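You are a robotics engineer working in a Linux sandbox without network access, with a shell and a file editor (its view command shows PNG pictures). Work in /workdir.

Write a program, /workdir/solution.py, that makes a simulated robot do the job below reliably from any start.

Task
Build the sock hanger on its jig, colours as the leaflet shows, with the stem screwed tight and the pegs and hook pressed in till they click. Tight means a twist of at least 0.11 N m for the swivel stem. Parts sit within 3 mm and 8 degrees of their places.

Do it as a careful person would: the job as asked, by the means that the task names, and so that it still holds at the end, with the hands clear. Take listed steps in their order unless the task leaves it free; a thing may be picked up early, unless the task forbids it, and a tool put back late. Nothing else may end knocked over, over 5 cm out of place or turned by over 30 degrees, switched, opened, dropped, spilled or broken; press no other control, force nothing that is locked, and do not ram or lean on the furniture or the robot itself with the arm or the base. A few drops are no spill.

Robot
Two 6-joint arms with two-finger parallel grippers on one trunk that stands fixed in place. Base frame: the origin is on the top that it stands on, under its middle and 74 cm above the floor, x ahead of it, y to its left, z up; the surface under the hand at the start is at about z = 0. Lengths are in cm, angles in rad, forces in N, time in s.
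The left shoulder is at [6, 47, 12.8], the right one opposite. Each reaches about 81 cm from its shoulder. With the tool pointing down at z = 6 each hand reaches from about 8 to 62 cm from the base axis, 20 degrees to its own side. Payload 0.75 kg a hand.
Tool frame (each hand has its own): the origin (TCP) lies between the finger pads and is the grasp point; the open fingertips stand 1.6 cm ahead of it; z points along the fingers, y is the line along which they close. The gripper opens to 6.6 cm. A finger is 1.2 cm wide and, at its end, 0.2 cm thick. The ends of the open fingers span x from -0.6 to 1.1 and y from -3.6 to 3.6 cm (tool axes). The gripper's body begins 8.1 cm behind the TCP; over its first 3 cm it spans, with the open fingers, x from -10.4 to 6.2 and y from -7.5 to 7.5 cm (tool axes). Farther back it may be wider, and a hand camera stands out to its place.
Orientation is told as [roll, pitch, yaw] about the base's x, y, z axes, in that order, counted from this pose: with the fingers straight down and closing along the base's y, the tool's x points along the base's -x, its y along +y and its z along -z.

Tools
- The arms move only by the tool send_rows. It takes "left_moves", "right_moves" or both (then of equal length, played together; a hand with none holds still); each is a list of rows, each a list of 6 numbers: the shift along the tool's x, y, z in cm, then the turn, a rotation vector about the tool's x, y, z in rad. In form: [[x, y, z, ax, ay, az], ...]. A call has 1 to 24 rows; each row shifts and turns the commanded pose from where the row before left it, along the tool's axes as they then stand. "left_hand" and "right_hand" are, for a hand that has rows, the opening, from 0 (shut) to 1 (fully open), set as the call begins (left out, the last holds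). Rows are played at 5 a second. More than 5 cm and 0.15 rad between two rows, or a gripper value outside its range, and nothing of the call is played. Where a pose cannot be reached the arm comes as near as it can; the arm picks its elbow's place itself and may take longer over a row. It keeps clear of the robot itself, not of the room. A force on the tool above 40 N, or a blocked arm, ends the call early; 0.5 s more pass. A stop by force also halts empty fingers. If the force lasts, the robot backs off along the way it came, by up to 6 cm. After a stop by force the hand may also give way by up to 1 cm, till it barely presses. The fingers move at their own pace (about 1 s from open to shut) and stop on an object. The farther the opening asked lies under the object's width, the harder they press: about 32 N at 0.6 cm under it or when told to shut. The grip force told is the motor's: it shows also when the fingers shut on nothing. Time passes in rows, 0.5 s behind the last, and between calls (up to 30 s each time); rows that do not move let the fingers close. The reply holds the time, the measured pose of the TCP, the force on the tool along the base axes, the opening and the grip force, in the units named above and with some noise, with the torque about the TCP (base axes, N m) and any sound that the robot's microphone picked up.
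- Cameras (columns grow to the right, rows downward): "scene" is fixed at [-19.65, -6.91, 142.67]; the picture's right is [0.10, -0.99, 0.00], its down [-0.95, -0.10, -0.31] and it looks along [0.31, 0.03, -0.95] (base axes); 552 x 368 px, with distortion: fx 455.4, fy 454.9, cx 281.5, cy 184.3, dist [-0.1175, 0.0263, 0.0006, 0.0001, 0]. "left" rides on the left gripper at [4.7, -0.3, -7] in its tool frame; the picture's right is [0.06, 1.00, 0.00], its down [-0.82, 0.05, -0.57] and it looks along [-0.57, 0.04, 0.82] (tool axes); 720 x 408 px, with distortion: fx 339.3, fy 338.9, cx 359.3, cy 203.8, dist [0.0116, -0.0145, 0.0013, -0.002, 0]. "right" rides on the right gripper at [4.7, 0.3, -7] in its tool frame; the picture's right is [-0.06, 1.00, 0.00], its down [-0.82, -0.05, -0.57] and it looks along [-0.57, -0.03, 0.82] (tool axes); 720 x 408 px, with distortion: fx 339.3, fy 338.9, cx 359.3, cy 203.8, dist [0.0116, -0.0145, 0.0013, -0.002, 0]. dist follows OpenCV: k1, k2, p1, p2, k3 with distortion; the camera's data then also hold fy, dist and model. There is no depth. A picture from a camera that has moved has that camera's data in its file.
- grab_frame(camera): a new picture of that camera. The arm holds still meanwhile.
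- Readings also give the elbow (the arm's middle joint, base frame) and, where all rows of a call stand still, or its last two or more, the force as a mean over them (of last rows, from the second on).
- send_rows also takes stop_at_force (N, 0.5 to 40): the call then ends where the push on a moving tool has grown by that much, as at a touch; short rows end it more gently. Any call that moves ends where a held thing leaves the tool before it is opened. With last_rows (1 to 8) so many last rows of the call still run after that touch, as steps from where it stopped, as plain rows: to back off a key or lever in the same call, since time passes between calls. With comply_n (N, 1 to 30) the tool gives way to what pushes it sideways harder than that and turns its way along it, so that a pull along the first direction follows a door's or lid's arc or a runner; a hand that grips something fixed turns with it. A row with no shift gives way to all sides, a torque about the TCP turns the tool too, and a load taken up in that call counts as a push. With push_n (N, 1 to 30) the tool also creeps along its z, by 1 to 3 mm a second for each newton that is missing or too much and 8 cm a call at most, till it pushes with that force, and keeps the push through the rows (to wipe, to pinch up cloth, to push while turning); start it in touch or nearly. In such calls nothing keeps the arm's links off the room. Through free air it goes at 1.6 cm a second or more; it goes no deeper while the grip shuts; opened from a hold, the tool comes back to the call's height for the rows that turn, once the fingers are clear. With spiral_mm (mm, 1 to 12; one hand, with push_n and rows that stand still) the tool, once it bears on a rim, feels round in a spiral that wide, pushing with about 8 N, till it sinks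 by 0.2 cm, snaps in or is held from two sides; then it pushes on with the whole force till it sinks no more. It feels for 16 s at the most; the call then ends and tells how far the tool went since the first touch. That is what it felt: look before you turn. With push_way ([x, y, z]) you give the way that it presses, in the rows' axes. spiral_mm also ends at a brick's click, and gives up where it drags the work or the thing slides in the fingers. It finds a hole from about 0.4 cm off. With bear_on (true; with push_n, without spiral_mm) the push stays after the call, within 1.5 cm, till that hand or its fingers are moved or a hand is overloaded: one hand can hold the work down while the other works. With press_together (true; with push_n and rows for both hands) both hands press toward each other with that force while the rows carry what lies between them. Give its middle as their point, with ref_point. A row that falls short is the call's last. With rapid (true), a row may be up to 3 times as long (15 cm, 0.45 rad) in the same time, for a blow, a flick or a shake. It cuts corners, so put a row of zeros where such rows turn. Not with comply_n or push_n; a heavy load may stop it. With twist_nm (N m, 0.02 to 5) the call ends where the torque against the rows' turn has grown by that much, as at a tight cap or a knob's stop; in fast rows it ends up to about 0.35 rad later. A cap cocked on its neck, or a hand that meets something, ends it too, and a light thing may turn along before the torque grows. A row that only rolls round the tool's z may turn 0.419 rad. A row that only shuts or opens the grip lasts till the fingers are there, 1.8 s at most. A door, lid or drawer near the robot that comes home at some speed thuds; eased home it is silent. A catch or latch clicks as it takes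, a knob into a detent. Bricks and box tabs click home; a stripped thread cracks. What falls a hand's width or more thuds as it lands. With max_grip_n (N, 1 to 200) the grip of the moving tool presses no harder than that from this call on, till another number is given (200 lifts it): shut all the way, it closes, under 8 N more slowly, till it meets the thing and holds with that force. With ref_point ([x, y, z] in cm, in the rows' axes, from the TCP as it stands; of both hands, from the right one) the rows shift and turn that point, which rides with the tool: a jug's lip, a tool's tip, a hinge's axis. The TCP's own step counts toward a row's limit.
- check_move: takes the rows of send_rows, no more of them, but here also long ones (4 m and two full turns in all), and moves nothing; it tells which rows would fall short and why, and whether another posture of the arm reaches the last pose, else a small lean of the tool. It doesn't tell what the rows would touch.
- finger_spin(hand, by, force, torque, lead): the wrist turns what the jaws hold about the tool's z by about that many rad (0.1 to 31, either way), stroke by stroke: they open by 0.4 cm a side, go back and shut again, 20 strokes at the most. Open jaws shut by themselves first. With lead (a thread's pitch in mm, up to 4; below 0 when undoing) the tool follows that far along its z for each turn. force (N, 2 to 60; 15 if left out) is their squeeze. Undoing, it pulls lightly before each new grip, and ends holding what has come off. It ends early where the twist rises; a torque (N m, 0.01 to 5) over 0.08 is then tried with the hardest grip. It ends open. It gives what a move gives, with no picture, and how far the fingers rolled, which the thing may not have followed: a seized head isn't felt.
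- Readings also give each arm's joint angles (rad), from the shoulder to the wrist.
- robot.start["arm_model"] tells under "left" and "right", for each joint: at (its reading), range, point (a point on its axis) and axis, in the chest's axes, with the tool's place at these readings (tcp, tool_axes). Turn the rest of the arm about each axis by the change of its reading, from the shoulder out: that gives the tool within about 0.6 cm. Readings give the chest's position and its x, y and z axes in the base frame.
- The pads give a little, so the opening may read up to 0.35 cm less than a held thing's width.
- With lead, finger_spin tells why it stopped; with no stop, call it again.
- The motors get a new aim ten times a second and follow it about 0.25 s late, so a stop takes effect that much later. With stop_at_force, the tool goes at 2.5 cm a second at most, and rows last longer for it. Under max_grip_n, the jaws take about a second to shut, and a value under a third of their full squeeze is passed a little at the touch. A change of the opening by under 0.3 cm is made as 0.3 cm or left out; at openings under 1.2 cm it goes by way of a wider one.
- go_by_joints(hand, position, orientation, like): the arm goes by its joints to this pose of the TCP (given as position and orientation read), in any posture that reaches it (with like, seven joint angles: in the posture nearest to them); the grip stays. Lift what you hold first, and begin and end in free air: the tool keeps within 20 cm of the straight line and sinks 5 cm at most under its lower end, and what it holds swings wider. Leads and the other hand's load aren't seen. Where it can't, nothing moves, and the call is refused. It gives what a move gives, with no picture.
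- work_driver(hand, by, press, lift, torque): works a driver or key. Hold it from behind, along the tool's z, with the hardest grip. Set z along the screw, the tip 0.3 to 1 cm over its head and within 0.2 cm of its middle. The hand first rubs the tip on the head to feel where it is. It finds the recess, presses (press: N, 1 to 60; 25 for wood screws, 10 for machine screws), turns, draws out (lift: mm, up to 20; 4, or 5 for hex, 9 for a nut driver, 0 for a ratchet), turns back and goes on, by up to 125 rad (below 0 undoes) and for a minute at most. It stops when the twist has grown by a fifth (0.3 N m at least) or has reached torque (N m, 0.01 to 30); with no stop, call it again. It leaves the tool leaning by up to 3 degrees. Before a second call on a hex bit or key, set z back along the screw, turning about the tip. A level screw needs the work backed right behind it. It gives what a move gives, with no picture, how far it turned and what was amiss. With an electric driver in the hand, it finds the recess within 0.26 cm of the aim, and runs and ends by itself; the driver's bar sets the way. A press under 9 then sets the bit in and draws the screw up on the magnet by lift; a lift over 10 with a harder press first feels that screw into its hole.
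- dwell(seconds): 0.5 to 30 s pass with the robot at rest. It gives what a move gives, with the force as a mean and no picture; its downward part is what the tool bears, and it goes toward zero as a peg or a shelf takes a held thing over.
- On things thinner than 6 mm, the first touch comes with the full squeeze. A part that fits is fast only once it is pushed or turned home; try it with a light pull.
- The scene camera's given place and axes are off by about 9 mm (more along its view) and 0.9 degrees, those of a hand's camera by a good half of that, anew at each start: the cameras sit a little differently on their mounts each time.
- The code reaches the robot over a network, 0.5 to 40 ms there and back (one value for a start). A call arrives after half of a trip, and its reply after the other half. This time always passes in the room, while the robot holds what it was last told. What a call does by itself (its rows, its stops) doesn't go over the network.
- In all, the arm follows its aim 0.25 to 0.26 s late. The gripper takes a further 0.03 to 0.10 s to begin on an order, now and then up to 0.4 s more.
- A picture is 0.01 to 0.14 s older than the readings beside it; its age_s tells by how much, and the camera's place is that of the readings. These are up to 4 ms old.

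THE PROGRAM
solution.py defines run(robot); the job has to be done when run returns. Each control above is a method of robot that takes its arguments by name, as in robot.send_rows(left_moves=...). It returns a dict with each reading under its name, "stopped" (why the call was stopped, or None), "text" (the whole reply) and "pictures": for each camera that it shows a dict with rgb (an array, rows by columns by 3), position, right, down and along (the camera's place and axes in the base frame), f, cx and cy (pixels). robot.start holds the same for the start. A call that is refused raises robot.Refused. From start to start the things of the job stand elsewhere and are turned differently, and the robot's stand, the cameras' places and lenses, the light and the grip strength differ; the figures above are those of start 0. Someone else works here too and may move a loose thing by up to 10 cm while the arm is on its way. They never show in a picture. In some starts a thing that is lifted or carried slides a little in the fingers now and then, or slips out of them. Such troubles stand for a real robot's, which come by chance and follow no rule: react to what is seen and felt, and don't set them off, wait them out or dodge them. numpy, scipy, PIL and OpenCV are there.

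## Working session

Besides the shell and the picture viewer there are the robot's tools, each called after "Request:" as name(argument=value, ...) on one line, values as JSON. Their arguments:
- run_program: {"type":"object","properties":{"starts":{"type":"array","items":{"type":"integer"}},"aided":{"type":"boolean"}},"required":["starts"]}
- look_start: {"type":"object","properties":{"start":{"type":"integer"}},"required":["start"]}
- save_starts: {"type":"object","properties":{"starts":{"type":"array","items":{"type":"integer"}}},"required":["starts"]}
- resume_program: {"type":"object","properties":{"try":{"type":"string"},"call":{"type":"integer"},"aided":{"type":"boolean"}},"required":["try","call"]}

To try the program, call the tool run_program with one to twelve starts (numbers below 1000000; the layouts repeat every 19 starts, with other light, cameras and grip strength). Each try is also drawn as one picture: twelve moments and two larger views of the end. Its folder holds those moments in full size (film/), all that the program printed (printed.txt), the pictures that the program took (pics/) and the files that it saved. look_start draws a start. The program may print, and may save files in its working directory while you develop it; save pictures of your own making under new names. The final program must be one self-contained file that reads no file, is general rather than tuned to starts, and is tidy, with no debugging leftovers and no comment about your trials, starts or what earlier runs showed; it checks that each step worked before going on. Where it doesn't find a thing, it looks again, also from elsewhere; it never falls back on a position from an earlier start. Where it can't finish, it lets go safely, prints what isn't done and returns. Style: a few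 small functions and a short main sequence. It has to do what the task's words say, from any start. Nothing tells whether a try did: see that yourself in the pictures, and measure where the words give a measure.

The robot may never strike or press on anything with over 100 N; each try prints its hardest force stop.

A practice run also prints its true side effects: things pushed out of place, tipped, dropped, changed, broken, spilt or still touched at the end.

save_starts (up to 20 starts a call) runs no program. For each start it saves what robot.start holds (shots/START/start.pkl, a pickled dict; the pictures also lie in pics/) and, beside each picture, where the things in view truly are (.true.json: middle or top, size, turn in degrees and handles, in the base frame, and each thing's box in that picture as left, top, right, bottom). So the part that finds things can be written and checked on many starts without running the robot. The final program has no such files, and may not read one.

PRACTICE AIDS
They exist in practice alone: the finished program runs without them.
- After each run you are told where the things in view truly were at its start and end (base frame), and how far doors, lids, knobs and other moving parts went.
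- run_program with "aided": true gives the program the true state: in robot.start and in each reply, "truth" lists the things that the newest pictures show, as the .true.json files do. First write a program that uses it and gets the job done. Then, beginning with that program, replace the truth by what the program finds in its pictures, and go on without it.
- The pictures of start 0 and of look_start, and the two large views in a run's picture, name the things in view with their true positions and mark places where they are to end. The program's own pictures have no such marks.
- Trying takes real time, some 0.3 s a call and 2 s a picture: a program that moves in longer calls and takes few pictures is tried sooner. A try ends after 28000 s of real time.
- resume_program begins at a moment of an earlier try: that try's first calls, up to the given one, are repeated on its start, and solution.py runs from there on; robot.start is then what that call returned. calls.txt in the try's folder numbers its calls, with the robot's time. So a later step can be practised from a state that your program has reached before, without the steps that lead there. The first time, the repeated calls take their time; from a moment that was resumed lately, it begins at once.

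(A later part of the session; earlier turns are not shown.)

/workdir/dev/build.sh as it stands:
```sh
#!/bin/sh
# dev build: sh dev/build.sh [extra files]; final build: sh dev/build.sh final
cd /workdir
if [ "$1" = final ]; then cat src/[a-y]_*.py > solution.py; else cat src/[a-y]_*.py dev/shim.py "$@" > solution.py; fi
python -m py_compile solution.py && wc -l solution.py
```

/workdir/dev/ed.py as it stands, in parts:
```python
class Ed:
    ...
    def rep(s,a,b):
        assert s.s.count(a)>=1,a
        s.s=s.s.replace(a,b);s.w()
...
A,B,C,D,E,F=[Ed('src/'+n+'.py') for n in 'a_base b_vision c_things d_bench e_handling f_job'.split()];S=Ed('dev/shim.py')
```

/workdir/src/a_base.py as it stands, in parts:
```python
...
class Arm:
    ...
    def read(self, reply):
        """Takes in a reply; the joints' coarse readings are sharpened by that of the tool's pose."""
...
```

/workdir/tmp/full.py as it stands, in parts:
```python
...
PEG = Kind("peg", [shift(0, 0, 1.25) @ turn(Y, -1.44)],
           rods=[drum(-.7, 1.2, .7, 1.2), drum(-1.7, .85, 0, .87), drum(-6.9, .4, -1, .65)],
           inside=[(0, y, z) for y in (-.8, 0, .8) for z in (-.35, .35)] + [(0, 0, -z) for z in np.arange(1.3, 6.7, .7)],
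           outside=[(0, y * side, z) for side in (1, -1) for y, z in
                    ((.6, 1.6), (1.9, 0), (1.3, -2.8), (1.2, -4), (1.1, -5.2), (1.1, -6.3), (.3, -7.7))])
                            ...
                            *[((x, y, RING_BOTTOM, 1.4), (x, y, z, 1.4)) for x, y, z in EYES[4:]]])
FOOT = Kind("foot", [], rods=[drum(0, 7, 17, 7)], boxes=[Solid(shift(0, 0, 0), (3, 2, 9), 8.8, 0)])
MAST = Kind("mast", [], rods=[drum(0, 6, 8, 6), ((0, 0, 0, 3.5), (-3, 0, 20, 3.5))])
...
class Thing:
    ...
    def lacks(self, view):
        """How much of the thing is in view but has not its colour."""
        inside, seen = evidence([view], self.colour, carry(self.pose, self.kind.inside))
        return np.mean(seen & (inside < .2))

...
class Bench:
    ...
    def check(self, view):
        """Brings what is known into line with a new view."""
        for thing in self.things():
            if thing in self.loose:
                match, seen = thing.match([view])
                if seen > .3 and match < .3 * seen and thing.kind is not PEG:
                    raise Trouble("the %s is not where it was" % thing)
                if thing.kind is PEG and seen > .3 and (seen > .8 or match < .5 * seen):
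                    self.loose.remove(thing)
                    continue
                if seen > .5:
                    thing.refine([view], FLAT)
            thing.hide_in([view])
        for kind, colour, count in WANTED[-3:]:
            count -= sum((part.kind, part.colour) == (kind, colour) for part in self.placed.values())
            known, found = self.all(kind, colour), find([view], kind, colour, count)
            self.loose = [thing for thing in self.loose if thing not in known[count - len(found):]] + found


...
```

```bash
cd /workdir; cat src/f_job.py
```

```text
# ---------------------------------------------------------------- building the hanger

Seat = namedtuple("Seat", "kind colour x y")
HOME = {PEG: 9.1, STEM: 12.5, HOOK: 15.3}  # heights of the parts' origins: when home,
ENTERED = {PEG: 12.7, STEM: 13.1, HOOK: 15.8}  # when just set in,
HOVER = {PEG: 16.7, STEM: 15.3, HOOK: 17.9}  # and when clear above their seats
TIGHT = .2  # N m as read: the twist asked for, and the wrist's own friction


def seat_pose(bench, seat, height):
    return bench.ring @ shift(seat.x, seat.y, height)


def read_leaflet(bench):
    """The parts' seats in the leaflet's order, with the colours that its view from above gives the eyes."""
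    sheet = bench.all(LEAFLET, "white")[0].pose @ shift(0, -15.1, -6.05) @ turn(Y, -np.pi / 2)
    x, y, scale = grid(*[np.arange(-3, 3, .15)] * 2, (.34, .354, .37))
    places = sheet @ shift(x, y, 0) @ (np.eye(4) * np.c_[scale, scale, 0 * scale, 1 + 0 * scale][:, None])
    for arm in sorted(bench.arms, key=lambda arm: norm(arm.shoulder - at(sheet))):
        bench.park(bench.other(arm))
        facing = np.arctan2(sheet[Y, Z], sheet[X, Z])
        for view in bench.look(arm, cameras(at(sheet), facing + np.array([-.3, 0, .3]), (.6, .8, 1), (17, 20, 24))):
            match = ring_match(view, places, 1.5)
            eyes = carry(places[match.argmax()], EYES)
            red, yellow = (evidence([view], colour, eyes, 1.5)[0].reshape(3, 4).mean(1) for colour in ("red", "yellow"))
            colours = np.where(red > .3, "red", np.where(yellow > .3, "yellow", "white")).tolist()
            if match.max() > .25 and len(set(colours)) == 3:
                pegs = [Seat(PEG, colours[k // 4], x, y) for k, (x, y, _) in enumerate(EYES)]
                return pegs + [Seat(STEM, "black", 0, 0), Seat(HOOK, "blue", 0, 0)]
    raise Trouble("the leaflet could not be read")


def watch(bench, arm):
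    """Measures how the part lies in the fingers, from the side with the other hand's camera."""
    part, tool = arm.load, arm.tool()
    part.pose, across = tool @ arm.hold, np.arctan2(tool[Y, Y], tool[X, Y])
    for spread in (.6, 1.1):
        sides = across + np.add.outer((0, np.pi), np.linspace(-spread, spread, 7)).ravel()
        views = bench.look_across(bench.other(arm), part, sides)
        if views:
            break
    for view, points in product(views, arm.fingers()):
        view.hide(points)
    x, z, swing = grid(*[np.arange(-1.2, 1.3, .15)] * 2, np.arange(-1.2, 1.25, .05))
    poses = tool @ shift(at(arm.hold)) @ shift(x, 0, z) @ turn(Y, swing) @ shift(-at(arm.hold)) @ arm.hold
    part.pose = poses[np.argmax(part.match(views, poses)[0] - .1 * np.hypot(x, z) - .1 * np.abs(swing))]
    part.refine(views, (.3, .03, .3, .02, .1, .02), tool)
    match, seen = part.match(views)
    if match <= .35 * seen:
        raise Trouble("the %s is not seen in the fingers" % part)
    arm.hold = inv(tool) @ part.pose


def inspect(bench, seat):
    """Looks at a seat from two sides, and notes whether its part stands in it, and how high."""
    views, part = [], Thing(seat.kind, seat.colour, seat_pose(bench, seat, ENTERED[seat.kind]))
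    bench.placed[seat] = part
    for arm in bench.arms:
        bench.park(bench.other(arm))
        views += bench.look_across(arm, part, arm.sign * np.arange(.3, 2.5, .2))
    height, spin = grid(np.arange(HOME[seat.kind] - .4, ENTERED[seat.kind] + 1.5, .1), np.arange(0, 6.2, np.pi / 12))
    poses = seat_pose(bench, seat, height) @ turn(Z, spin)
    part.pose = poses[part.match(views, poses)[0].argmax()]
    part.refine(views, (.1, .1, .3, .02, .02, .2))
    if part.match(views)[0] < .4:
        del bench.placed[seat]


def upright(bench, seat, pose, height):
    """The pose, turned as little as can be, that stands upright over the seat."""
    righted = from_row(np.r_[0, 0, 0, np.cross(pose[:3, Z], UP)]) @ pose
    return shift(at(seat_pose(bench, seat, height)) - at(righted)) @ righted


def holding(bench, arm, seat, height):
    """The tool's pose that holds its part upright over the seat."""
    return upright(bench, seat, arm.tool() @ arm.hold, height) @ inv(arm.hold)


def hover(bench, arm, seat):
    """Brings the held part upright over its seat."""
    for _ in range(4):
        heights = np.array([HOVER[seat.kind] + 2, HOVER[seat.kind], ENTERED[seat.kind]])
        paths = seat_pose(bench, seat, heights) @ turn(Z, np.arange(0, 6.2, np.pi / 18))[:, None] @ inv(arm.hold)
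        beside = np.abs(paths[:, 0, X, Y]) * (seat.colour == "white" and seat.x > -1)  # not to be seen against the leaflet
        move = choose(bench, [arm], paths, 4.4, bench.solids(), .3 * beside)
        if move is None or move.room < ENOUGH:
            raise Trouble("the %s cannot be brought to its seat as it is held" % arm.load)
        if norm(move.q - arm.q) > .4:
            begin(bench, move._replace(width=None))
        arm.trace(move.poses[1:2], .4)
        watch(bench, arm)
        if arm.load.pose[Z, Z] > .97:
            return
    raise Trouble("the %s keeps slipping in the fingers" % arm.load)


def off_seat(bench, part, seat):
    """How far the part's axis strays from its seat's."""
    return norm(carry(inv(seat_pose(bench, seat, 0)) @ part.pose, part.kind.balls[:, :3] * UP)[:, :2], axis=1).max()


def set_in(bench, arm, seat):
    """Lowers the held part into its seat, and makes sure that it went in."""
    for _ in range(4):
        hover(bench, arm, seat)
        poses = [holding(bench, arm, seat, height) for height in np.linspace(HOVER[seat.kind], ENTERED[seat.kind], 4)]
        with suppress(Trouble):
            arm.trace(poses[:1], .25)
            arm.trace(poses[1:2], .12)
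            arm.trace(poses[2:], .25)
        watch(bench, arm)
        if off_seat(bench, arm.load, seat) < .6 and arm.load.pose[Z, 3] < ENTERED[seat.kind] + .5:
            return
        arm.slide(poses[0])
    raise Trouble("the %s does not go into its seat" % arm.load)


def leave(bench, arm, seat):
    """Lets go of the part in its seat, and takes the hand away."""
    bench.placed[seat] = let_go(arm)
    heading, rise, back = grid(AROUND, (1, 3), (2.5, 4))
    away = shift(np.cos(heading) * .3, np.sin(heading) * .3, rise) @ arm.tool() @ shift(0, 0, -back)
    steps = np.linspace(0, 1, 4)[:, None, None] * to_row(inv(arm.tool()) @ away)
    paths = arm.tool() @ np.stack([from_row(step) for step in steps], 1)
    move = choose(bench, [arm], paths, arm.width, bench.solids(), -.02 * (rise + back))
    if move:
        arm.slide(move.poses[-1])


def press_peg(bench, seat):
    """Presses a peg home with the shut fingertips."""
    peg = bench.placed[seat]
    facing, lean, roll = grid(AROUND, (0, .15, .3, .45), AROUND)
    tools = turn(Z, facing) @ turn(Y, np.pi - lean) @ turn(Z, roll) @ shift(-.2, 0, -TIP)
    lowest = carry(tools, grid((-.42, .82), (-.6, .6), [TIP]).T)[..., Z].min(1)
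    heights = np.array([peg.pose[Z, 3] + 3, peg.pose[Z, 3] + .8, HOME[PEG]]) + .7 - lowest[:, None]
    move = choose(bench, bench.arms, seat_pose(bench, seat, heights) @ tools[:, None], .8, bench.solids([peg]), 2 * lean)
    if move is None or move.room < ENOUGH:
        raise Trouble("the %s cannot be reached from above" % peg)
    begin(bench, move)
    move.arm.trace(move.poses[1:2], .15)
    try:
        if not move.arm.press(move.poses[2]):
            raise Trouble("the %s did not click home" % peg)
    finally:
        move.arm.slide(move.poses[0])
    peg.pose = seat_pose(bench, seat, HOME[PEG])


def stroke(bench, arm, seat, squeeze):
    """Winds the open hand back, grips the stem and turns it on. Returns whether it is tight."""
    roll = -arm.sign * np.eye(6)[5]
    arm.follow([arm.q - (arm.q @ roll + 2.6) * roll])
    arm.trace([upright(bench, seat, arm.tool() @ turn(Y, np.pi), HOME[STEM] + 1.1) @ turn(Y, np.pi)], .12)
    try:
        arm.grip(0, max_grip_n=squeeze)
        if abs(arm.width - 2.5) > .3:
            raise Trouble("the stem is not between the fingers")
        with suppress(Stopped):
            arm.play([arm.aim + 5 * roll], twist_nm=TIGHT - .05)
        arm.play(arm.aim + np.array([.05, .1, .15, .15])[:, None] * roll)
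        return abs(arm.reply[arm.side + "_ft_torque"][Z]) > TIGHT
    finally:
        arm.grip(4.2, max_grip_n=200)


def tighten_stem(bench, seat):
    """Screws the stem down by strokes of the wrist, with a grip that slips before the thread comes to harm."""
    paths = seat_pose(bench, seat, HOME[STEM] + np.array([5, 3, 1.1])) @ (turn(Z, AROUND) @ turn(Y, np.pi))[:, None]
    move = choose(bench, bench.arms, paths, 4.2, bench.solids([bench.placed[seat]]))
    if move is None:
        raise Trouble("the stem cannot be reached from above")
    begin(bench, move)
    move.arm.trace(move.poses[1:])
    try:
        tight = any(stroke(bench, move.arm, seat, squeeze) for squeeze in (22, 22, 22, 22, 22, 26, 30))
    finally:
        move.arm.slide(shift(0, 0, 4) @ move.arm.tool())
    if not tight:
        raise Trouble("the stem does not come tight")


def mount(bench, seat):
    """Puts a part into its seat and makes it fast. A second try begins with a fresh look at everything."""
    if bench.begun == seat:
        inspect(bench, seat)
        bench.survey()
    bench.begun = seat
    if seat not in bench.placed:
        arm = fetch(bench, seat.kind, seat.colour)
        set_in(bench, arm, seat)
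        if seat.kind is HOOK and not arm.press(holding(bench, arm, seat, HOME[HOOK])):
            raise Trouble("the hook did not click home")
        leave(bench, arm, seat)
    if seat.kind is PEG:
        return press_peg(bench, seat)
    if seat.kind is STEM:
        tighten_stem(bench, seat)
    inspect(bench, seat)
    if seat not in bench.placed or abs(bench.placed[seat].pose[Z, 3] - HOME[seat.kind]) > .35:
        raise Trouble("the %s is not seen to be home" % seat.kind.name)


def prepare(bench):
    """Finds the ring and the things round it. Returns the seats, in the leaflet's order."""
    if bench.ring is None:
        calibrate(bench)
    bench.survey()
    return read_leaflet(bench)


def clear_hands(bench):
    """Lays down what the hands still hold, and parks them."""
    for arm in bench.arms:
        if arm.load:
            arm.grip(0)
            if arm.width > .3:
                lay_down(bench, arm)
        arm.load = None
    bench.park(*bench.arms)


def persist(bench, step, *details, tries=5):
    """Does a step; after trouble, clears the hands and tries again."""
    for attempt in range(tries):
        try:
            if attempt:
                clear_hands(bench)
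            return step(bench, *details)
        except (Trouble, bench.robot.Refused) as trouble:
            print("Trouble:", trouble)
            bench.failed += [bench.move] if bench.move else []
    raise Trouble("given up after %d tries" % tries)


def run(robot):
    bench, todo = Bench(robot), None
    try:
        todo = persist(bench, prepare)
        while todo:
            persist(bench, mount, todo[0])
            todo.pop(0)
        print("The hanger is built.")
    except Trouble as trouble:
        left = ", ".join("%s %s" % (seat.colour, seat.kind.name) for seat in todo) if todo else "the whole hanger"
        print("Not done (%s): %s" % (trouble, left))
    with suppress(Trouble):
        persist(bench, clear_hands, tries=2)
```

```bash
cd /workdir; ls dev runs
```

```text
dev:
build.sh
cal0.py
calib0.py
core.py
e10.py
e2.py
e3.py
e4.py
e5.py
e6.py
e7.py
e8.py
e9.py
ed.py
errfit.py
hist.py
j1.py
kin.py
lg.sh
lib.py
pics.py
presses.py
s1.py
sheet.py
shim.py
t_a.py
t_b.py
t_col.py
t_find.py
t_fing.py
t_g.py
t_grasp.py
t_ins.py
t_j.py
t_leaf.py
t_plan.py
t_plan2.py
t_plan3.py
t_ring.py
t_sheet.py
t_side.py
t_st.py
t_tmp.py
t_w.py
t_zoom.py
vis0.py
x.sh
x1.py

runs:
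002_start1
003_start0
004_start0
004_start2
004_start5
005_start0
006_start0
007_start0
008_start0
009_start0
010_start0
011_start0
012_start0
013_start0
014_start0
015_start0
016_start0
017_start0
018_start0
019_start0
020_start0
021_start0
021_start11
022_start1
022_start10
022_start11
022_start2
022_start3
022_start4
022_start5
022_start6
022_start7
022_start8
022_start9
023_start10
023_start2
023_start5
024_start10
024_start5
025_start10
025_start2
025_start5
025_start6
026_start2
027_start2
```

```bash
cd /workdir; cat dev/shim.py dev/ed.py dev/lg.sh dev/lib.py dev/t_plan2.py
```

```text
# ======== dev shim
import pickle as _pk, time as _tm, traceback as _tb
np.set_printoptions(linewidth=220, suppress=True, precision=2)
_F = open('log.txt', 'w', buffering=1); _D = dict(views=[], calls=0, depth=0, bench=None, truth=[], events=[], last={})
def _log(*a): print(' ' * _D['depth'] + ' '.join(str(x) for x in a), file=_F)
def _fmt(x):
    if isinstance(x, Move): return 'Move(%s room %.2f score %.2f w%s to %s z%s q%s %s)' % (x.arm.side, x.room, x.score, x.width, at(x.poses[-1]), x.poses[-1][:3, 2], x.q, _fmt(x.part))
    if isinstance(x, Thing): return '%s@%s%s' % (x, at(x.pose), x.pose[:3, 2])
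    if isinstance(x, Arm): return x.side
    if isinstance(x, Bench): return ''
    if isinstance(x, Seat): return '%s %s(%.1f,%.1f)' % (x.colour, x.kind.name, x.x, x.y)
    if isinstance(x, Kind): return x.name
    if isinstance(x, View): return 'view%d' % x.n
    if isinstance(x, (tuple, list)): return '[' + ' '.join(_fmt(y) for y in x[:5]) + ']'
    if isinstance(x, np.ndarray) and x.size > 8: return 'arr'
    return str(x)
def _W():
    b = _D['bench']; r = [t for t in _D['ring0']]
    return b.ring @ inv(shift(r[0], r[1], 0)) if r and b.ring is not None else np.eye(4)
def _err(t):
    mid = {'peg': -3.1, 'stem': -.6, 'hook': 3.2, 'stand': -3.1}.get(t.kind.name)
    T = [x for x in _D['truth'] if x['name'].endswith(t.kind.name)]
    if mid is None or not T: return ''
    c = at(inv(_W()) @ t.pose @ shift(0, 0, mid)); x = min(T, key=lambda x: norm(x['centre'] - c))
    return 'TRUE-EST %s tilt %s/%.0f' % (x['centre'] - c, x['tilt'], np.degrees(np.arccos(t.pose[2, 2].clip(-1, 1)))) if norm(x['centre'] - c) < 8 else 'TRUE?'
def _state():
    b = _D['bench']; f = lambda t: (t.kind.name, t.colour, t.pose)
    return dict(loose=[f(t) for t in b.loose], placed=[(k.x, k.y, *f(t)) for k, t in b.placed.items()], ring=b.ring, unseen=bool(b.unseen),
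                arms={a.side: dict(q=a.q, aim=a.aim, sag=a.sag, width=a.width, errors=a.errors, table_tone=a.table_tone, mount=a.mount, hold=a.hold, load=a.load and f(a.load)) for a in b.arms})
def _wrap(owner, name, after=None):
    f = getattr(owner, name) if owner else globals()[name]
    def g(*a, **k):
        _log('>', name, *[_fmt(x) for x in a], 'call', _D['calls'], 'ev', len(_D['events'])); _D['depth'] += 1; t = _tm.process_time()
        _D['events'].append(dict(name=name, call=_D['calls'], view=len(_D['views']), state=_state(), args=[_fmt(x) for x in a]))
        try: r = f(*a, **k)
        except Exception as e:
            _D['depth'] -= 1; _log('!!', name, repr(e)[:200]); raise
        _D['depth'] -= 1; x = after(r, *a) if after else ''
        if r is not None or x: _log('<', name, '' if r is None else _fmt(r), x or '', 'cpu %.1f' % (_tm.process_time() - t))
        return r
    setattr(owner, name, g) if owner else globals().__setitem__(name, g)
def _list(r, b, *a): return ''.join('\n' + ' ' * 12 + _fmt(t) for t in b.loose)
for _n in 'calibrate read_leaflet mount fetch take lay_down push hover set_in leave press_peg tighten_stem stroke clear_hands'.split(): _wrap(None, _n)
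_wrap(None, 'plan_pick', lambda r, *a: _err(r[1].part)); _wrap(Bench, 'survey', _list); _wrap(Bench, 'find_things'); _wrap(Bench, 'check', lambda r, b, v: str([len(b.all(PEG, c)) for c in ('red', 'white', 'yellow')]))
_wrap(None, 'watch', lambda r, b, a: '%s hold %s %s %s' % (_fmt(a.load), at(a.hold), a.hold[:3, 2], _err(a.load))); _wrap(Arm, 'press')
_wrap(None, 'inspect', lambda r, b, s: _fmt(b.placed[s]) + ' ' + _err(b.placed[s]) if s in b.placed else 'EMPTY'); _wrap(None, 'plan_lift', lambda r, b, a: str(at(r[-1]) - at(r[0])))
_m = Thing.match
def _match(self, views, poses=None):
    r = _m(self, views, poses)
    if poses is None and _D['events'][-1]['name'] in ('watch', 'inspect'): _log('match', self, '%.2f seen %.2f' % r)
    return r
Thing.match = _match
_pic = Bench.picture
def _picture(self, arm):
    v = _pic(self, arm); v.n = len(_D['views']); _log('pic', v.n, arm.side, 'call', _D['calls'], at(v.pose))
    _D['views'].append(dict(v.__dict__, rgb=cv2.imencode('.jpg', v.rgb, [1, 97, cv2.IMWRITE_JPEG_SAMPLING_FACTOR, cv2.IMWRITE_JPEG_SAMPLING_FACTOR_444])[1], clear=None, maps={}, arm=arm.side, width=arm.width, truth=_D['truth'], call=_D['calls'])); return v
Bench.picture = _picture
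_sl = Arm.slide
def _slide(self, goal, *a, **k):
    try: return _sl(self, goal, *a, **k)
    finally: _log('   miss', at(self.tool()) - at(goal))
Arm.slide = _slide
class _Robot:
    def __init__(s, r): s.r, s.start, s.Refused = r, r.start, r.Refused
    def seen(s, r):
        _D['calls'] += 1
        if r.get('pictures') and 'truth' in r:
            _D['truth'] = r['truth']
            for t in r['truth']:
                if t['name'] == 'hanger ring' and not _D['ring0']: _D['ring0'] = t['centre']
        return r
    def grab_frame(s, **k): return s.seen(s.r.grab_frame(**k))
    def send_rows(s, **k):
        r = s.seen(s.r.send_rows(**k)); side = 'left' if 'left_moves' in k else 'right'; a = _D['bench'].arms[side == 'right']; a.read(r)
        _log(' .', _D['calls'], r['time_s'], side[0], len(k[side + '_moves']), at(a.tool()), 'F', r[side + '_wrist_force'], 'Tz', r[side + '_ft_torque'][2], 'w', r[side + '_width'], r[side + '_grasp_force'], 'q', a.q[3:], ('HEARD %s' % r['heard']) if r.get('heard') else '', ('STOP ' + r['stopped']) if r['stopped'] else '')
        odd = [l for l in r['text'].split('\n') if l.strip() and not l.startswith(('time_s', 'left_', 'right_', 'left joints', 'right joints', 'chest', 'heard', 'stops so', 'stopped'))]
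        if odd: _log('TEXT', odd)
        return r
_init = Bench.__init__
def _binit(self, robot):
    _D['bench'] = self; _D['ring0'] = []; _init(self, robot)
    if globals().get('_SETUP'): _SETUP(self)
Bench.__init__ = _binit
_run = run
def run(robot):
    t = _tm.time()
    try: _run(_Robot(robot))
    except Exception: _log(_tb.format_exc()); print(_tb.format_exc()[-700:])
    finally:
        _pk.dump(dict(views=_D['views'], events=_D['events'], state=_state(), W=_W()), open('dump.pkl', 'wb'))
        print('calls', _D['calls'], 'pics', len(_D['views']), 'real %.0f cpu %.0f' % (_tm.time() - t, _tm.process_time()))
class Ed:
    def __init__(s,p): s.p='/workdir/'+p;s.s=open(s.p).read()
    def rep(s,a,b):
        assert s.s.count(a)>=1,a
        s.s=s.s.replace(a,b);s.w()
    def cut(s,a,b,new):
        i=s.s.index(a);j=s.s.index(b,i) if b else len(s.s);s.s=s.s[:i]+new+s.s[j:];s.w()
    def w(s): open(s.p,'w').write(s.s)
A,B,C,D,E,F=[Ed('src/'+n+'.py') for n in 'a_base b_vision c_things d_bench e_handling f_job'.split()];S=Ed('dev/shim.py')
#!/bin/sh
# lg.sh RUN from to : log lines between two call numbers (all detail);  lg.sh RUN : outline
f=$(ls -d /workdir/runs/$1)/log.txt
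if [ -z "$2" ]; then grep -vE '^ *(\. [0-9]+ |miss|pic |match |[a-z]+ (peg|stem|hook|stand|leaflet)@)' $f | sed 's/  */ /g' | cut -c1-${W:-170}
else awk -v a=$2 -v b=$3 '$1=="."{c=$2} c>=a&&c<=b' $f | sed 's/  */ /g' | awk '$1=="miss"{printf " %s",$0;next}{printf "\n%s",substr($0,1,'${W:-170}')}'; echo; fi
import glob,pickle,time,sys,json
src=''.join(open(f).read() for f in sorted(glob.glob('/workdir/src/[a-y]_*.py')))
open('/workdir/tmp/full.py','w').write(src)
exec(compile(src,'/workdir/tmp/full.py','exec'))
np.set_printoptions(linewidth=200,suppress=True,precision=2)
class Rb: pass
def stub(s=0):
    r=Rb();r.start=pickle.load(open(f'/workdir/shots/{s}/start.pkl','rb'));return r
def tile(ims,cols,name='a'):
    ims=list(ims)
    while len(ims)%cols: ims.append(ims[0]*0)
    cv2.imwrite(f'/workdir/tmp/{name}.png',np.vstack([np.hstack(ims[k:k+cols]) for k in range(0,len(ims),cols)]))
def load(run,name='views.pkl',remask=True):
    d=pickle.load(open(sorted(glob.glob(f'/workdir/runs/{run}/{name}'))[-1],'rb'));r=stub(0);arms={}
    for side,a in d['arms'].items():
        arms[side]=Arm(r,side);arms[side].__dict__.update(a)
    V=[]
    for x in d['views']:
        v=View.__new__(View);v.__dict__.update(x);v.arm=A=arms[x['arm']];V.append(v);A.q=v.q
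        if remask:
            v.clear=np.pad(np.ones(np.subtract(v.size[::-1], 6), np.uint8), 3)
            for p in A.fingers(): v.hide(p)
    return V,arms,d
def truth(s):
    T={}
    for f in glob.glob(f'/workdir/shots/{s%19}/pics/*.true.json'):
        for t in json.load(open(f))['things']: T[(t['name'],tuple(t['centre']))]=t
    return list(T.values())
PAL=dict(blue=(255,120,0),red=(0,0,255),yellow=(0,255,255),white=(255,255,255),wood=(30,90,130),black=(160,0,160))
def draw(v,things,scale=1):
    im=v.rgb[...,::-1].copy();im=cv2.resize(im,None,fx=scale,fy=scale,interpolation=cv2.INTER_AREA if scale<1 else cv2.INTER_CUBIC)
    for t in things:
        for p in t.kind.pieces: cv2.polylines(im,[(((hull(v.project(carry(t.pose,p)))+.5)*scale-.5).clip(-3000,3000)*8).astype(np.int32)],True,(255,0,255),1,cv2.LINE_AA,3)
    return im
def scatter(x,y,g=None,title='',size=(300,250)):
    im=np.full((size[1],size[0],3),255,np.uint8);a,b=np.abs(x).max()*1.05+1e-9,np.abs(y).max()*1.05+1e-9
    cv2.line(im,(0,size[1]//2),(size[0],size[1]//2),(200,)*3);cv2.line(im,(size[0]//2,0),(size[0]//2,size[1]),(200,)*3);cv2.rectangle(im,(0,0),(size[0]-1,size[1]-1),(0,0,0))
    C=np.random.default_rng(0).integers(0,220,(500,3))
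    for k,(u,v) in enumerate(zip(x,y)): cv2.circle(im,(int((u/a+1)/2*size[0]),int((1-v/b)/2*size[1])),2,C[0 if g is None else int(g[k])].tolist(),-1)
    cv2.putText(im,'%s x%.3g y%.3g'%(title,a,b),(3,12),0,.42,(0,0,0));return im
KINDS={k.name:k for k in (PEG,STEM,HOOK,STAND,LEAFLET)}
class Dump:
    def __init__(s,run):
        s.d=d=pickle.load(open(glob.glob(f'/workdir/runs/{run}/dump.pkl')[0],'rb'));s.b=s.bench(d['state']);s.W=d['W'];s.ev=d['events']
    def bench(s,st):
        if isinstance(st,int): st=s.ev[st]['state']
        b=Bench(stub(0));T=lambda x:Thing(KINDS[x[0]],x[1],x[2].copy())
        b.ring=st['ring'];b.loose=[T(x) for x in st['loose']];b.unseen=UNSEEN if st['unseen'] else []
        b.placed={Seat(KINDS[x[2]],x[3],x[0],x[1]):T(x[2:]) for x in st['placed']}
        if b.ring is not None: b.fixed.append(Thing(JIG,None,b.ring))
        for a in b.arms:
            a.__dict__.update(st['arms'][a.side]);a.load=a.load and T(a.load)
        return b
    def view(s,n):
        x=s.d['views'][n];v=View.__new__(View);v.__dict__.update(x);v.rgb=cv2.imdecode(x['rgb'],1);v.arm=s.b.arms[x['arm']=='right'];v.maps={};v.n=n;v.uncover();return v
    def true(s,v,name):
        return [carry(s.W,np.array([t['centre']]))[0] for t in v.truth if t['name'].endswith(name)]
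def crop(v,p,im,size=(300,300),scale=1):
    c=v.project(np.array([p]))[0];M=np.array([[scale,0,size[0]/2-scale*c[0]],[0,scale,size[1]/2-scale*c[1]]]);return cv2.warpAffine(im,M,size,flags=cv2.INTER_CUBIC)
exec(open('dev/lib.py').read())
K={k.name:k for k in (PEG,STEM,HOOK,STAND,LEAFLET)}
for s in map(int,sys.argv[1:]):
    b=Bench(stub(0));th,b.ring=pickle.load(open(f'tmp/things{s}.pkl','rb'));b.loose=[Thing(K[k],c,P) for k,c,P in th];b.unseen=[];b.fixed.append(Thing(JIG,None,b.ring))
    for a in b.arms: a.q=PARK
    seats=[Seat(PEG,c,*EYES[4*i+k][:2]) for i,c in enumerate(('red','white','yellow')) for k in range(4)]+[Seat(STEM,'black',0,0),Seat(HOOK,'blue',0,0)];line=[];t0=time.time()
    for seat in seats:
        if not b.all(seat.kind,seat.colour): continue
        try: act,m=plan_pick(b,b.all(seat.kind,seat.colour))
        except Trouble as e: line.append('FAIL');b.loose.remove(b.all(seat.kind,seat.colour)[0]);continue
        x='%s%.1f'%(act[0],m.room);b.loose.remove(m.part)
        if act=='push': x+=str((at(m.poses[4])[:2].round().tolist(),at(m.poses[-1])[:2].round().tolist()))
        if act=='take':
            heights = np.array([HOVER[seat.kind] + 2, HOVER[seat.kind], ENTERED[seat.kind]])
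            paths = seat_pose(b, seat, heights) @ turn(Z, np.arange(0, 6.2, np.pi / 18))[:, None] @ inv(m.hold)
            mv = choose(b, [m.arm], paths, 4.4, b.solids())
            if mv is None or mv.room<.5: x+='(ins %s)'%(mv and round(mv.room,2))
        line.append(x);b.placed[seat]=Thing(seat.kind,seat.colour,seat_pose(b,seat,HOME[seat.kind]))
    print(s,round(time.time()-t0),' '.join(line),flush=True)
```

```bash
cd /workdir; export OMP_NUM_THREADS=1; python - <<'E'
exec(open('dev/ed.py').read())
D.rep('''                if seen > .3 and match < .3 * seen and thing.kind is not PEG:
''','''                if thing.kind is not PEG and thing.lacks(view) > (.5 if len(thing.kind.balls) else .15):
''')
C.rep('(3, 2, 9), 8.8, 0)','(3, 2, 9), 8.2, 0)')
E
python dev/t_plan2.py 11 3 & python dev/t_plan2.py 9 8; wait; sh dev/build.sh
```

```text
9 5 t0.8 t0.5 f0.8 f0.8 t0.8 f0.7 f0.7 f0.8 t0.8 t0.4 f0.8 p0.2([34.0, -43.0], [48.0, -47.0]) t0.8 t0.8
11 5 f0.8 f0.8 f0.1 t0.8 t0.8 f0.8 f0.6 f0.8 f0.8 f0.6 f0.7 t0.8 t0.8
8 6 t0.8 f0.8 f0.8 p0.8([22.0, 25.0], [20.0, 32.0]) t0.7 t0.8 t0.4 t0.7 f0.8 f0.8 p0.2([23.0, 38.0], [36.0, 43.0]) f-0.3 t0.8 t0.8
3 5 t0.8 t0.8 t0.8 f0.8 t0.5 f0.8 f0.8 p0.1([39.0, 23.0], [28.0, 23.0]) t0.8 f0.8 f0.7 f0.5 t0.8 t0.8
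1405 solution.py
```

Request:
run_program(starts=[5,10,2,6], aided=true)

```text
start 5: the program ran to its end; ended at 734 s after 440 calls; force stops 0; side effects: none; picture: runs/028_start5/film.png
truly, at the start (base frame, cm): hanging peg middle [27.1, 33.8, 0.9], turned -122.0 degrees; hanging peg middle [28.1, -40.9, 0.9], turned -28.0 degrees; hanging peg middle [22.1, 13.0, 0.8], turned 90.0 degrees; hanging peg middle [21.7, -41.3, 0.8], turned 70.0 degrees; hanging peg middle [44.2, -21.9, 0.8], turned -164.0 degrees; hanging peg middle [20.5, 30.8, 0.8], turned 47.0 degrees; hanging peg middle [15.3, -30.8, 0.8], turned 129.0 degrees; hanging peg middle [19.8, 35.9, 0.8], turned 29.0 degrees; hanging peg middle [16.9, 14.2, 0.8], turned 89.0 degrees; hanging peg middle [17.6, -22.8, 0.8], turned 138.0 degrees; hanging peg middle [51.1, 24.8, 0.8], turned 172.0 degrees; hanging peg middle [48.5, -36.0, 0.8], turned 70.0 degrees; swivel stem middle [41.4, 23.2, 10.5], turned -102.0 degrees; swivel hook middle [42.8, -32.0, 12.1], turned -90.0 degrees; hanger ring middle [36.0, -5.0, 8.9], turned -90.0 degrees; peg stand middle [34.5, -32.0, 4.3], turned -90.0 degrees
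truly, at the end (base frame, cm): hanging peg middle [27.1, 33.8, 0.9], turned -122.0 degrees; hanging peg middle [28.1, -40.9, 0.9], turned -28.0 degrees; hanging peg middle [22.1, 13.0, 0.8], turned 90.0 degrees; hanging peg middle [21.7, -41.3, 0.8], turned 70.0 degrees; hanging peg middle [44.2, -21.9, 0.8], turned -164.0 degrees; hanging peg middle [20.5, 30.8, 0.8], turned 47.0 degrees; hanging peg middle [15.3, -30.8, 0.8], turned 129.0 degrees; hanging peg middle [19.8, 35.9, 0.8], turned 29.0 degrees; hanging peg middle [51.0, 5.8, 0.8], turned -90.0 degrees; hanging peg middle [17.6, -22.8, 0.8], turned 138.0 degrees; hanging peg middle [51.1, 24.8, 0.8], turned 172.0 degrees; hanging peg middle [48.5, -36.0, 0.8], turned 70.0 degrees; swivel stem middle [41.4, 23.2, 10.5], turned -102.0 degrees; swivel hook middle [42.8, -32.0, 12.1], turned -90.0 degrees; peg stand middle [34.5, -32.0, 4.3], turned -90.0 degrees; peg stand middle [33.3, 24.9, 4.3], turned -102.0 degrees
Trouble: the red peg is not seen in the fingers
Trouble: the red peg is not seen in the fingers
Trouble: the red peg is not seen in the fingers
Trouble: the red peg is not seen in the fingers
Trouble: the red peg is not seen in the fingers
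Not done (given up after 5 tries): red peg, red peg, red peg, red peg, white peg, white peg, white peg, white peg, yellow peg, yellow peg, yellow peg, yellow peg, black stem, blue hook
calls 440 pics 142 real 561 cpu 52

start 10: the program ran to its end; ended at 703 s after 419 calls; force stops 0; side effects: none; picture: runs/028_start10/film.png
truly, at the start (base frame, cm): hanging peg middle [17.6, 36.4, 0.8], turned -159.0 degrees; hanging peg middle [10.6, -32.5, 0.8], turned 169.0 degrees; hanging peg middle [50.7, 18.2, 0.8], turned -34.0 degrees; hanging peg middle [48.8, -26.8, 0.8], turned 56.0 degrees; hanging peg middle [43.5, -31.8, 0.9], turned 24.0 degrees; hanging peg middle [49.5, 15.5, 0.8], turned 126.0 degrees; hanging peg middle [12.5, -22.8, 0.8], turned -166.0 degrees; hanging peg middle [10.5, 27.5, 0.8], turned 151.0 degrees; hanging peg middle [26.3, 18.1, 1.0], turned 132.0 degrees; hanging peg middle [11.8, -27.9, 0.8], turned -105.0 degrees; hanging peg middle [32.5, 39.0, 0.8], turned -164.0 degrees; hanging peg middle [38.0, -38.0, 0.9], turned -72.0 degrees; swivel stem middle [42.9, 23.4, 10.5], turned -95.0 degrees; swivel hook middle [37.8, -27.0, 12.1], turned -90.0 degrees; hanger ring middle [31.0, 0.0, 8.9], turned -90.0 degrees; peg stand middle [29.5, -27.0, 4.3], turned -90.0 degrees
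truly, at the end (base frame, cm): hanging peg middle [17.6, 36.4, 0.8], turned -159.0 degrees; hanging peg middle [10.6, -32.5, 0.8], turned 169.0 degrees; hanging peg middle [50.7, 18.2, 0.8], turned -34.0 degrees; hanging peg middle [48.8, -26.8, 0.8], turned 56.0 degrees; hanging peg middle [43.5, -31.8, 0.9], turned 24.0 degrees; hanging peg middle [49.5, 15.5, 0.8], turned 126.0 degrees; hanging peg middle [12.5, -22.8, 0.8], turned -166.0 degrees; hanging peg middle [10.5, 27.5, 0.8], turned 151.0 degrees; hanging peg middle [26.3, 18.1, 1.0], turned 132.0 degrees; hanging peg middle [11.8, -27.9, 0.8], turned -105.0 degrees; hanging peg middle [11.8, 5.9, 0.9], turned -139.0 degrees; hanging peg middle [38.0, -38.0, 0.9], turned -72.0 degrees; swivel stem middle [42.9, 23.4, 10.5], turned -95.0 degrees; swivel hook middle [37.8, -27.0, 12.1], turned -90.0 degrees; peg stand middle [29.5, -27.0, 4.3], turned -90.0 degrees; peg stand middle [34.7, 24.1, 4.3], turned -95.0 degrees
Trouble: the red peg is not seen in the fingers
Trouble: the red peg is not seen in the fingers
Trouble: the red peg is not seen in the fingers
Trouble: the red peg is not seen in the fingers
Trouble: the red peg is not seen in the fingers
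Not done (given up after 5 tries): red peg, red peg, red peg, red peg, white peg, white peg, white peg, white peg, yellow peg, yellow peg, yellow peg, yellow peg, black stem, blue hook
calls 419 pics 142 real 542 cpu 53

start 2: the program ran to its end; ended at 800 s after 491 calls; force stops 0; side effects: none; picture: runs/028_start2/film.png
truly, at the start (base frame, cm): hanging peg middle [19.1, 30.2, 0.8], turned -51.0 degrees; hanging peg middle [50.0, -12.6, 0.8], turned 113.0 degrees; hanging peg middle [39.7, 21.1, 0.8], turned -151.0 degrees; hanging peg middle [51.0, -2.9, 0.8], turned -136.0 degrees; hanging peg middle [17.8, -5.3, 0.8], turned 95.0 degrees; hanging peg middle [37.9, 43.5, 0.8], turned 118.0 degrees; hanging peg middle [20.3, -25.2, 0.8], turned 96.0 degrees; hanging peg middle [21.4, 43.5, 0.8], turned 102.0 degrees; hanging peg middle [18.2, 36.6, 0.8], turned -56.0 degrees; hanging peg middle [31.8, -13.4, 1.0], turned -56.0 degrees; hanging peg middle [50.8, 36.4, 0.8], turned -143.0 degrees; hanging peg middle [40.5, -12.0, 0.9], turned -39.0 degrees; swivel hook middle [42.8, -22.0, 12.1], turned -90.0 degrees; hanger ring middle [36.0, 5.0, 8.9], turned -90.0 degrees; peg stand middle [34.5, -22.0, 4.3], turned -90.0 degrees; peg stand middle [34.5, 32.0, 4.3], turned -90.0 degrees
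truly, at the end (base frame, cm): hanging peg middle [19.1, 30.2, 0.8], turned -51.0 degrees; hanging peg middle [50.0, -12.6, 0.8], turned 113.0 degrees; hanging peg middle [39.7, 21.1, 0.8], turned -151.0 degrees; hanging peg middle [51.0, -2.9, 0.8], turned -136.0 degrees; hanging peg middle [17.8, -5.3, 0.8], turned 95.0 degrees; hanging peg middle [37.9, 43.5, 0.8], turned 118.0 degrees; hanging peg middle [20.3, -25.2, 0.8], turned 96.0 degrees; hanging peg middle [21.4, 43.5, 0.8], turned 102.0 degrees; hanging peg middle [18.2, 36.6, 0.8], turned -56.0 degrees; hanging peg middle [31.8, -13.4, 1.0], turned -56.0 degrees; hanging peg middle [53.4, 12.1, 0.9], turned -139.0 degrees; hanging peg middle [40.5, -12.0, 0.9], turned -39.0 degrees; swivel stem middle [42.8, 32.0, 10.5], turned -90.0 degrees; swivel hook middle [42.8, -22.0, 12.1], turned -90.0 degrees; peg stand middle [34.5, 32.0, 4.3], turned -90.0 degrees; peg stand middle [34.5, -22.0, 4.3], turned -90.0 degrees
Trouble: the red peg is not seen in the fingers
Trouble: the red peg is not seen in the fingers
Trouble: the red peg is not seen in the fingers
Trouble: the red peg is not seen in the fingers
Trouble: the red peg is not seen in the fingers
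Not done (given up after 5 tries): red peg, red peg, red peg, red peg, white peg, white peg, white peg, white peg, yellow peg, yellow peg, yellow peg, yellow peg, black stem, blue hook
calls 491 pics 162 real 604 cpu 61

start 6: the program ran to its end; ended at 989 s after 645 calls; force stops 0; side effects: sh ring was pushed out of place; picture: runs/028_start6/film.png
truly, at the start (base frame, cm): hanging peg middle [31.4, 31.9, 1.0], turned -11.0 degrees; hanging peg middle [39.7, -17.2, 0.9], turned 138.0 degrees; hanging peg middle [21.7, 40.5, 0.8], turned 151.0 degrees; hanging peg middle [14.8, -32.9, 0.8], turned -45.0 degrees; hanging peg middle [34.9, -16.1, 0.8], turned -137.0 degrees; hanging peg middle [18.6, 14.3, 0.8], turned -126.0 degrees; hanging peg middle [13.3, -19.8, 0.8], turned 49.0 degrees; hanging peg middle [20.7, 12.9, 0.8], turned 57.0 degrees; hanging peg middle [15.9, 30.3, 0.8], turned -106.0 degrees; hanging peg middle [21.2, -18.5, 1.0], turned -80.0 degrees; hanging peg middle [39.3, 35.3, 0.8], turned 3.0 degrees; hanging peg middle [47.2, -20.9, 0.8], turned 76.0 degrees; swivel stem middle [41.1, 25.3, 10.5], turned -81.0 degrees; swivel hook middle [39.3, -23.9, 12.1], turned -79.0 degrees; hanger ring middle [31.0, 0.0, 8.9], turned -90.0 degrees; peg stand middle [31.1, -25.5, 4.3], turned -79.0 degrees
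truly, at the end (base frame, cm): hanging peg middle [31.4, 31.9, 1.0], turned -10.0 degrees; hanging peg middle [39.7, -17.2, 0.9], turned 138.0 degrees; hanging peg middle [21.7, 40.5, 0.8], turned 151.0 degrees; hanging peg middle [14.8, -32.9, 0.8], turned -45.0 degrees; hanging peg middle [34.9, -16.1, 0.8], turned -137.0 degrees; hanging peg middle [18.6, 14.3, 0.8], turned -126.0 degrees; hanging peg middle [13.3, -19.8, 0.8], turned 49.0 degrees; hanging peg middle [20.6, 12.4, 0.8], turned 48.0 degrees; hanging peg middle [11.7, 24.0, 0.9], turned -39.0 degrees; hanging peg middle [27.3, 7.2, 4.6], turned -98.0 degrees; hanging peg middle [18.3, 11.6, 6.8], turned 43.0 degrees; hanging peg middle [47.2, -20.9, 0.8], turned 76.0 degrees; swivel stem middle [41.0, 25.4, 10.5], turned -83.0 degrees; swivel hook middle [39.3, -23.9, 12.1], turned -79.0 degrees; peg stand middle [31.1, -25.5, 4.3], turned -79.0 degrees; peg stand middle [32.8, 24.3, 4.3], turned -83.0 degrees
Trouble: the red peg is not seen in the fingers
Trouble: stopped in row 9 (left hand): the held thing left the tool; the commanded pose is now the measured one
Trouble: the red peg is not seen in the fingers
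Trouble: the red peg does not go into its seat
Trouble: the red peg is not seen in the fingers
Not done (given up after 5 tries): red peg, red peg, red peg, white peg, white peg, white peg, white peg, yellow peg, yellow peg, yellow peg, yellow peg, black stem, blue hook
calls 645 pics 220 real 830 cpu 95
```

```bash
cd /workdir; grep -E 'match|watch|pic ' runs/028_start5/log.txt | grep -A3 '> watch' | head -24 | cut -c1-200; echo; sh dev/lg.sh 028_start6 | tail -75 | cut -c1-150
```

```text
   > watch  left call 111 ev 13
    pic 45 right call 113 [ 48.72 -18.39  23.69]
    match red peg 0.10 seen 0.50
   !! watch Trouble('the red peg is not seen in the fingers')
--
   > watch  left call 186 ev 28
    pic 69 right call 188 [ 44.34 -20.12  23.04]
    match red peg -0.06 seen 0.50
   !! watch Trouble('the red peg is not seen in the fingers')
--
   > watch  left call 271 ev 43
    pic 93 right call 273 [ 47.08 -19.35  22.83]
    match red peg -0.09 seen 0.50
   !! watch Trouble('the red peg is not seen in the fingers')
--
   > watch  left call 354 ev 58
    pic 117 right call 356 [ 40.79 -20.82  23.91]
    match red peg -0.22 seen 0.50
   !! watch Trouble('the red peg is not seen in the fingers')
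--
   > watch  left call 429 ev 73
    pic 141 right call 431 [ 33.78 -19.95  23.9 ]
    match red peg -0.29 seen 0.43
   !! watch Trouble('the red peg is not seen in the fingers')

 > survey call 315 ev 52
 > find_things [view107 view108 view109 view110 view111] call 359 ev 53
 < find_things 1 cpu 5.0
 > find_things [view107 view108 view109 view110 view111] call 400 ev 54
 < find_things 2 cpu 6.3
 > find_things [view107 view108 view109 view110 view111] call 423 ev 55
 < find_things 2 cpu 6.6
 < survey 
 > fetch peg red call 423 ev 56
 > plan_pick [red peg@[ 46.43 -23.94 1.25][-0.25 -0.96 0.13] red peg@[13.21 23.81 1.25][0.37 0.92 0.13]] call 423 ev 57
 < plan_pick [take Move(left room 0.41 score 0.19 w3.3 to [13.55 24.16 2.36] z[-0.23 -0.14 -0.96] q[ 0.91 -0.32 2.3 0.3 1.24 2.09] red peg@[13.21 23.8
 > check view157 call 427 ev 58
 < check [2, 4, 4] cpu 0.2
 > plan_pick [red peg@[ 46.43 -23.94 1.25][-0.25 -0.96 0.13] red peg@[13.2 23.85 1.25][0.38 0.92 0.13]] call 427 ev 59
 < plan_pick [take Move(left room 0.41 score 0.29 w3.3 to [13.55 24.2 2.36] z[-0.23 -0.14 -0.96] q[ 0.9 -0.32 2.3 0.3 1.24 2.09] red peg@[13.2 23.85 1
 > take Move(left room 0.41 score 0.29 w3.3 to [13.55 24.2 2.36] z[-0.23 -0.14 -0.96] q[ 0.9 -0.32 2.3 0.3 1.24 2.09] red peg@[13.2 23.85 1.25][0.38 0
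 > plan_lift left call 433 ev 61
 < plan_lift arr [ 0. 0. 10.] cpu 0.1
 < fetch left cpu 0.5
 > set_in left red peg(-4.2,4.2) call 436 ev 62
 > hover left red peg(-4.2,4.2) call 436 ev 63
 > watch left call 438 ev 64
 < watch red peg@[26.74 4.6 16.9 ][-0.05 0.04 1. ] hold [0.15 0.23 0.85] [-0.92 0.01 -0.4 ] TRUE-EST [ 0.08 -0.21 -0.1 ] tilt 1/4 cpu 0.4
 > watch left call 449 ev 65
 < watch red peg@[27.1 4.07 15.4 ][-0.01 0.08 1. ] hold [-0.11 0.23 0.77] [-0.91 0.06 -0.42] TRUE-EST [ 0.05 -0.17 -0.31] tilt 1/5 cpu 0.3
 > hover left red peg(-4.2,4.2) call 452 ev 66
 > watch left call 454 ev 67
 < watch red peg@[26.81 4.33 16.65][-0.07 0.06 1. ] hold [-0.16 0.23 0.63] [-0.86 0.08 -0.5 ] TRUE-EST [ 0.03 -0.09 -0.37] tilt 3/5 cpu 0.3
 > watch left call 465 ev 68
 < watch red peg@[27.21 4.13 15.22][ 0.01 -0.07 1. ] hold [-0.02 0.24 0.73] [-0.9 0.02 -0.44] TRUE-EST [-0.01 -0.28 -0.23] tilt 7/4 cpu 0.3
 > hover left red peg(-4.2,4.2) call 468 ev 69
 > watch left call 469 ev 70
 < watch red peg@[26.95 4.35 16.69][-0.03 0.06 1. ] hold [-0.08 0.24 0.66] [-0.87 0.06 -0.49] TRUE-EST [ 0.02 -0.1 -0.29] tilt 2/4 cpu 0.3
 > watch left call 480 ev 71
 < watch red peg@[27.28 4.05 15.22][ 0.03 -0.06 1. ] hold [0.01 0.24 0.79] [-0.91 0.01 -0.42] TRUE-EST [-0.01 -0.28 -0.23] tilt 7/4 cpu 0.3
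 > hover left red peg(-4.2,4.2) call 483 ev 72
 > watch left call 484 ev 73
 < watch red peg@[26.68 4.28 16.53][-0.03 0.05 1. ] hold [-0.07 0.24 0.68] [-0.88 0.04 -0.47] TRUE-EST [ 0.01 -0.18 -0.23] tilt 2/3 cpu 0.3
 > watch left call 495 ev 74
 < watch red peg@[27.28 4.12 15.3 ][ 0.03 -0.01 1. ] hold [-0.06 0.25 0.76] [-0.91 0.03 -0.41] TRUE-EST [-0.01 -0.29 -0.2 ] tilt 5/2 cpu 0.3
 !! set_in Trouble('the red peg does not go into its seat')
!! mount Trouble('the red peg does not go into its seat')
> clear_hands call 498 ev 75
 > lay_down left call 499 ev 76
> mount red peg(-4.2,4.2) call 507 ev 77
 > inspect red peg(-4.2,4.2) call 507 ev 78
 < inspect EMPTY cpu 0.8
 > survey call 512 ev 79
 > find_things [view168 view169 view170 view171 view172] call 556 ev 80
 < find_things 1 cpu 4.6
 > find_things [view168 view169 view170 view171 view172] call 597 ev 81
 < find_things 2 cpu 6.0
 > find_things [view168 view169 view170 view171 view172] call 620 ev 82
 < find_things 2 cpu 7.2
 < survey 
 > fetch peg red call 620 ev 83
 > plan_pick [red peg@[ 46.43 -23.95 1.25][-0.25 -0.96 0.13] red peg@[11.3 21.2 1.25][-0.06 -0.99 0.13]] call 620 ev 84
 < plan_pick [take Move(left room 0.80 score 0.92 w3.3 to [11.27 20.73 2.04] z[ 0.02 0.32 -0.95] q[ 1.43 0.09 1.88 -0.06 1.52 -0.11] red peg@[11.3 21.
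 > check view218 call 624 ev 85
 < check [2, 4, 3] cpu 0.5
 > plan_pick [red peg@[ 46.43 -23.95 1.25][-0.25 -0.96 0.13] red peg@[11.28 21.19 1.25][-0.06 -0.99 0.13]] call 624 ev 86
 < plan_pick [take Move(left room 0.80 score 0.97 w3.3 to [11.25 20.71 2.04] z[ 0.02 0.32 -0.95] q[ 1.43 0.09 1.88 -0.06 1.52 -0.11] red peg@[11.28 21
 > take Move(left room 0.80 score 0.97 w3.3 to [11.25 20.71 2.04] z[ 0.02 0.32 -0.95] q[ 1.43 0.09 1.88 -0.06 1.52 -0.11] red peg@[11.28 21.19 1.25][-
 > plan_lift left call 630 ev 88
 < plan_lift arr [ 0. 0. 10.] cpu 0.1
 < fetch left cpu 0.9
 > set_in left red peg(-4.2,4.2) call 633 ev 89
 > hover left red peg(-4.2,4.2) call 633 ev 90
 > watch left call 635 ev 91
 !! watch Trouble('the red peg is not seen in the fingers')
 !! hover Trouble('the red peg is not seen in the fingers')
 !! set_in Trouble('the red peg is not seen in the fingers')
!! mount Trouble('the red peg is not seen in the fingers')
> clear_hands call 637 ev 92
 > lay_down left call 638 ev 93
```

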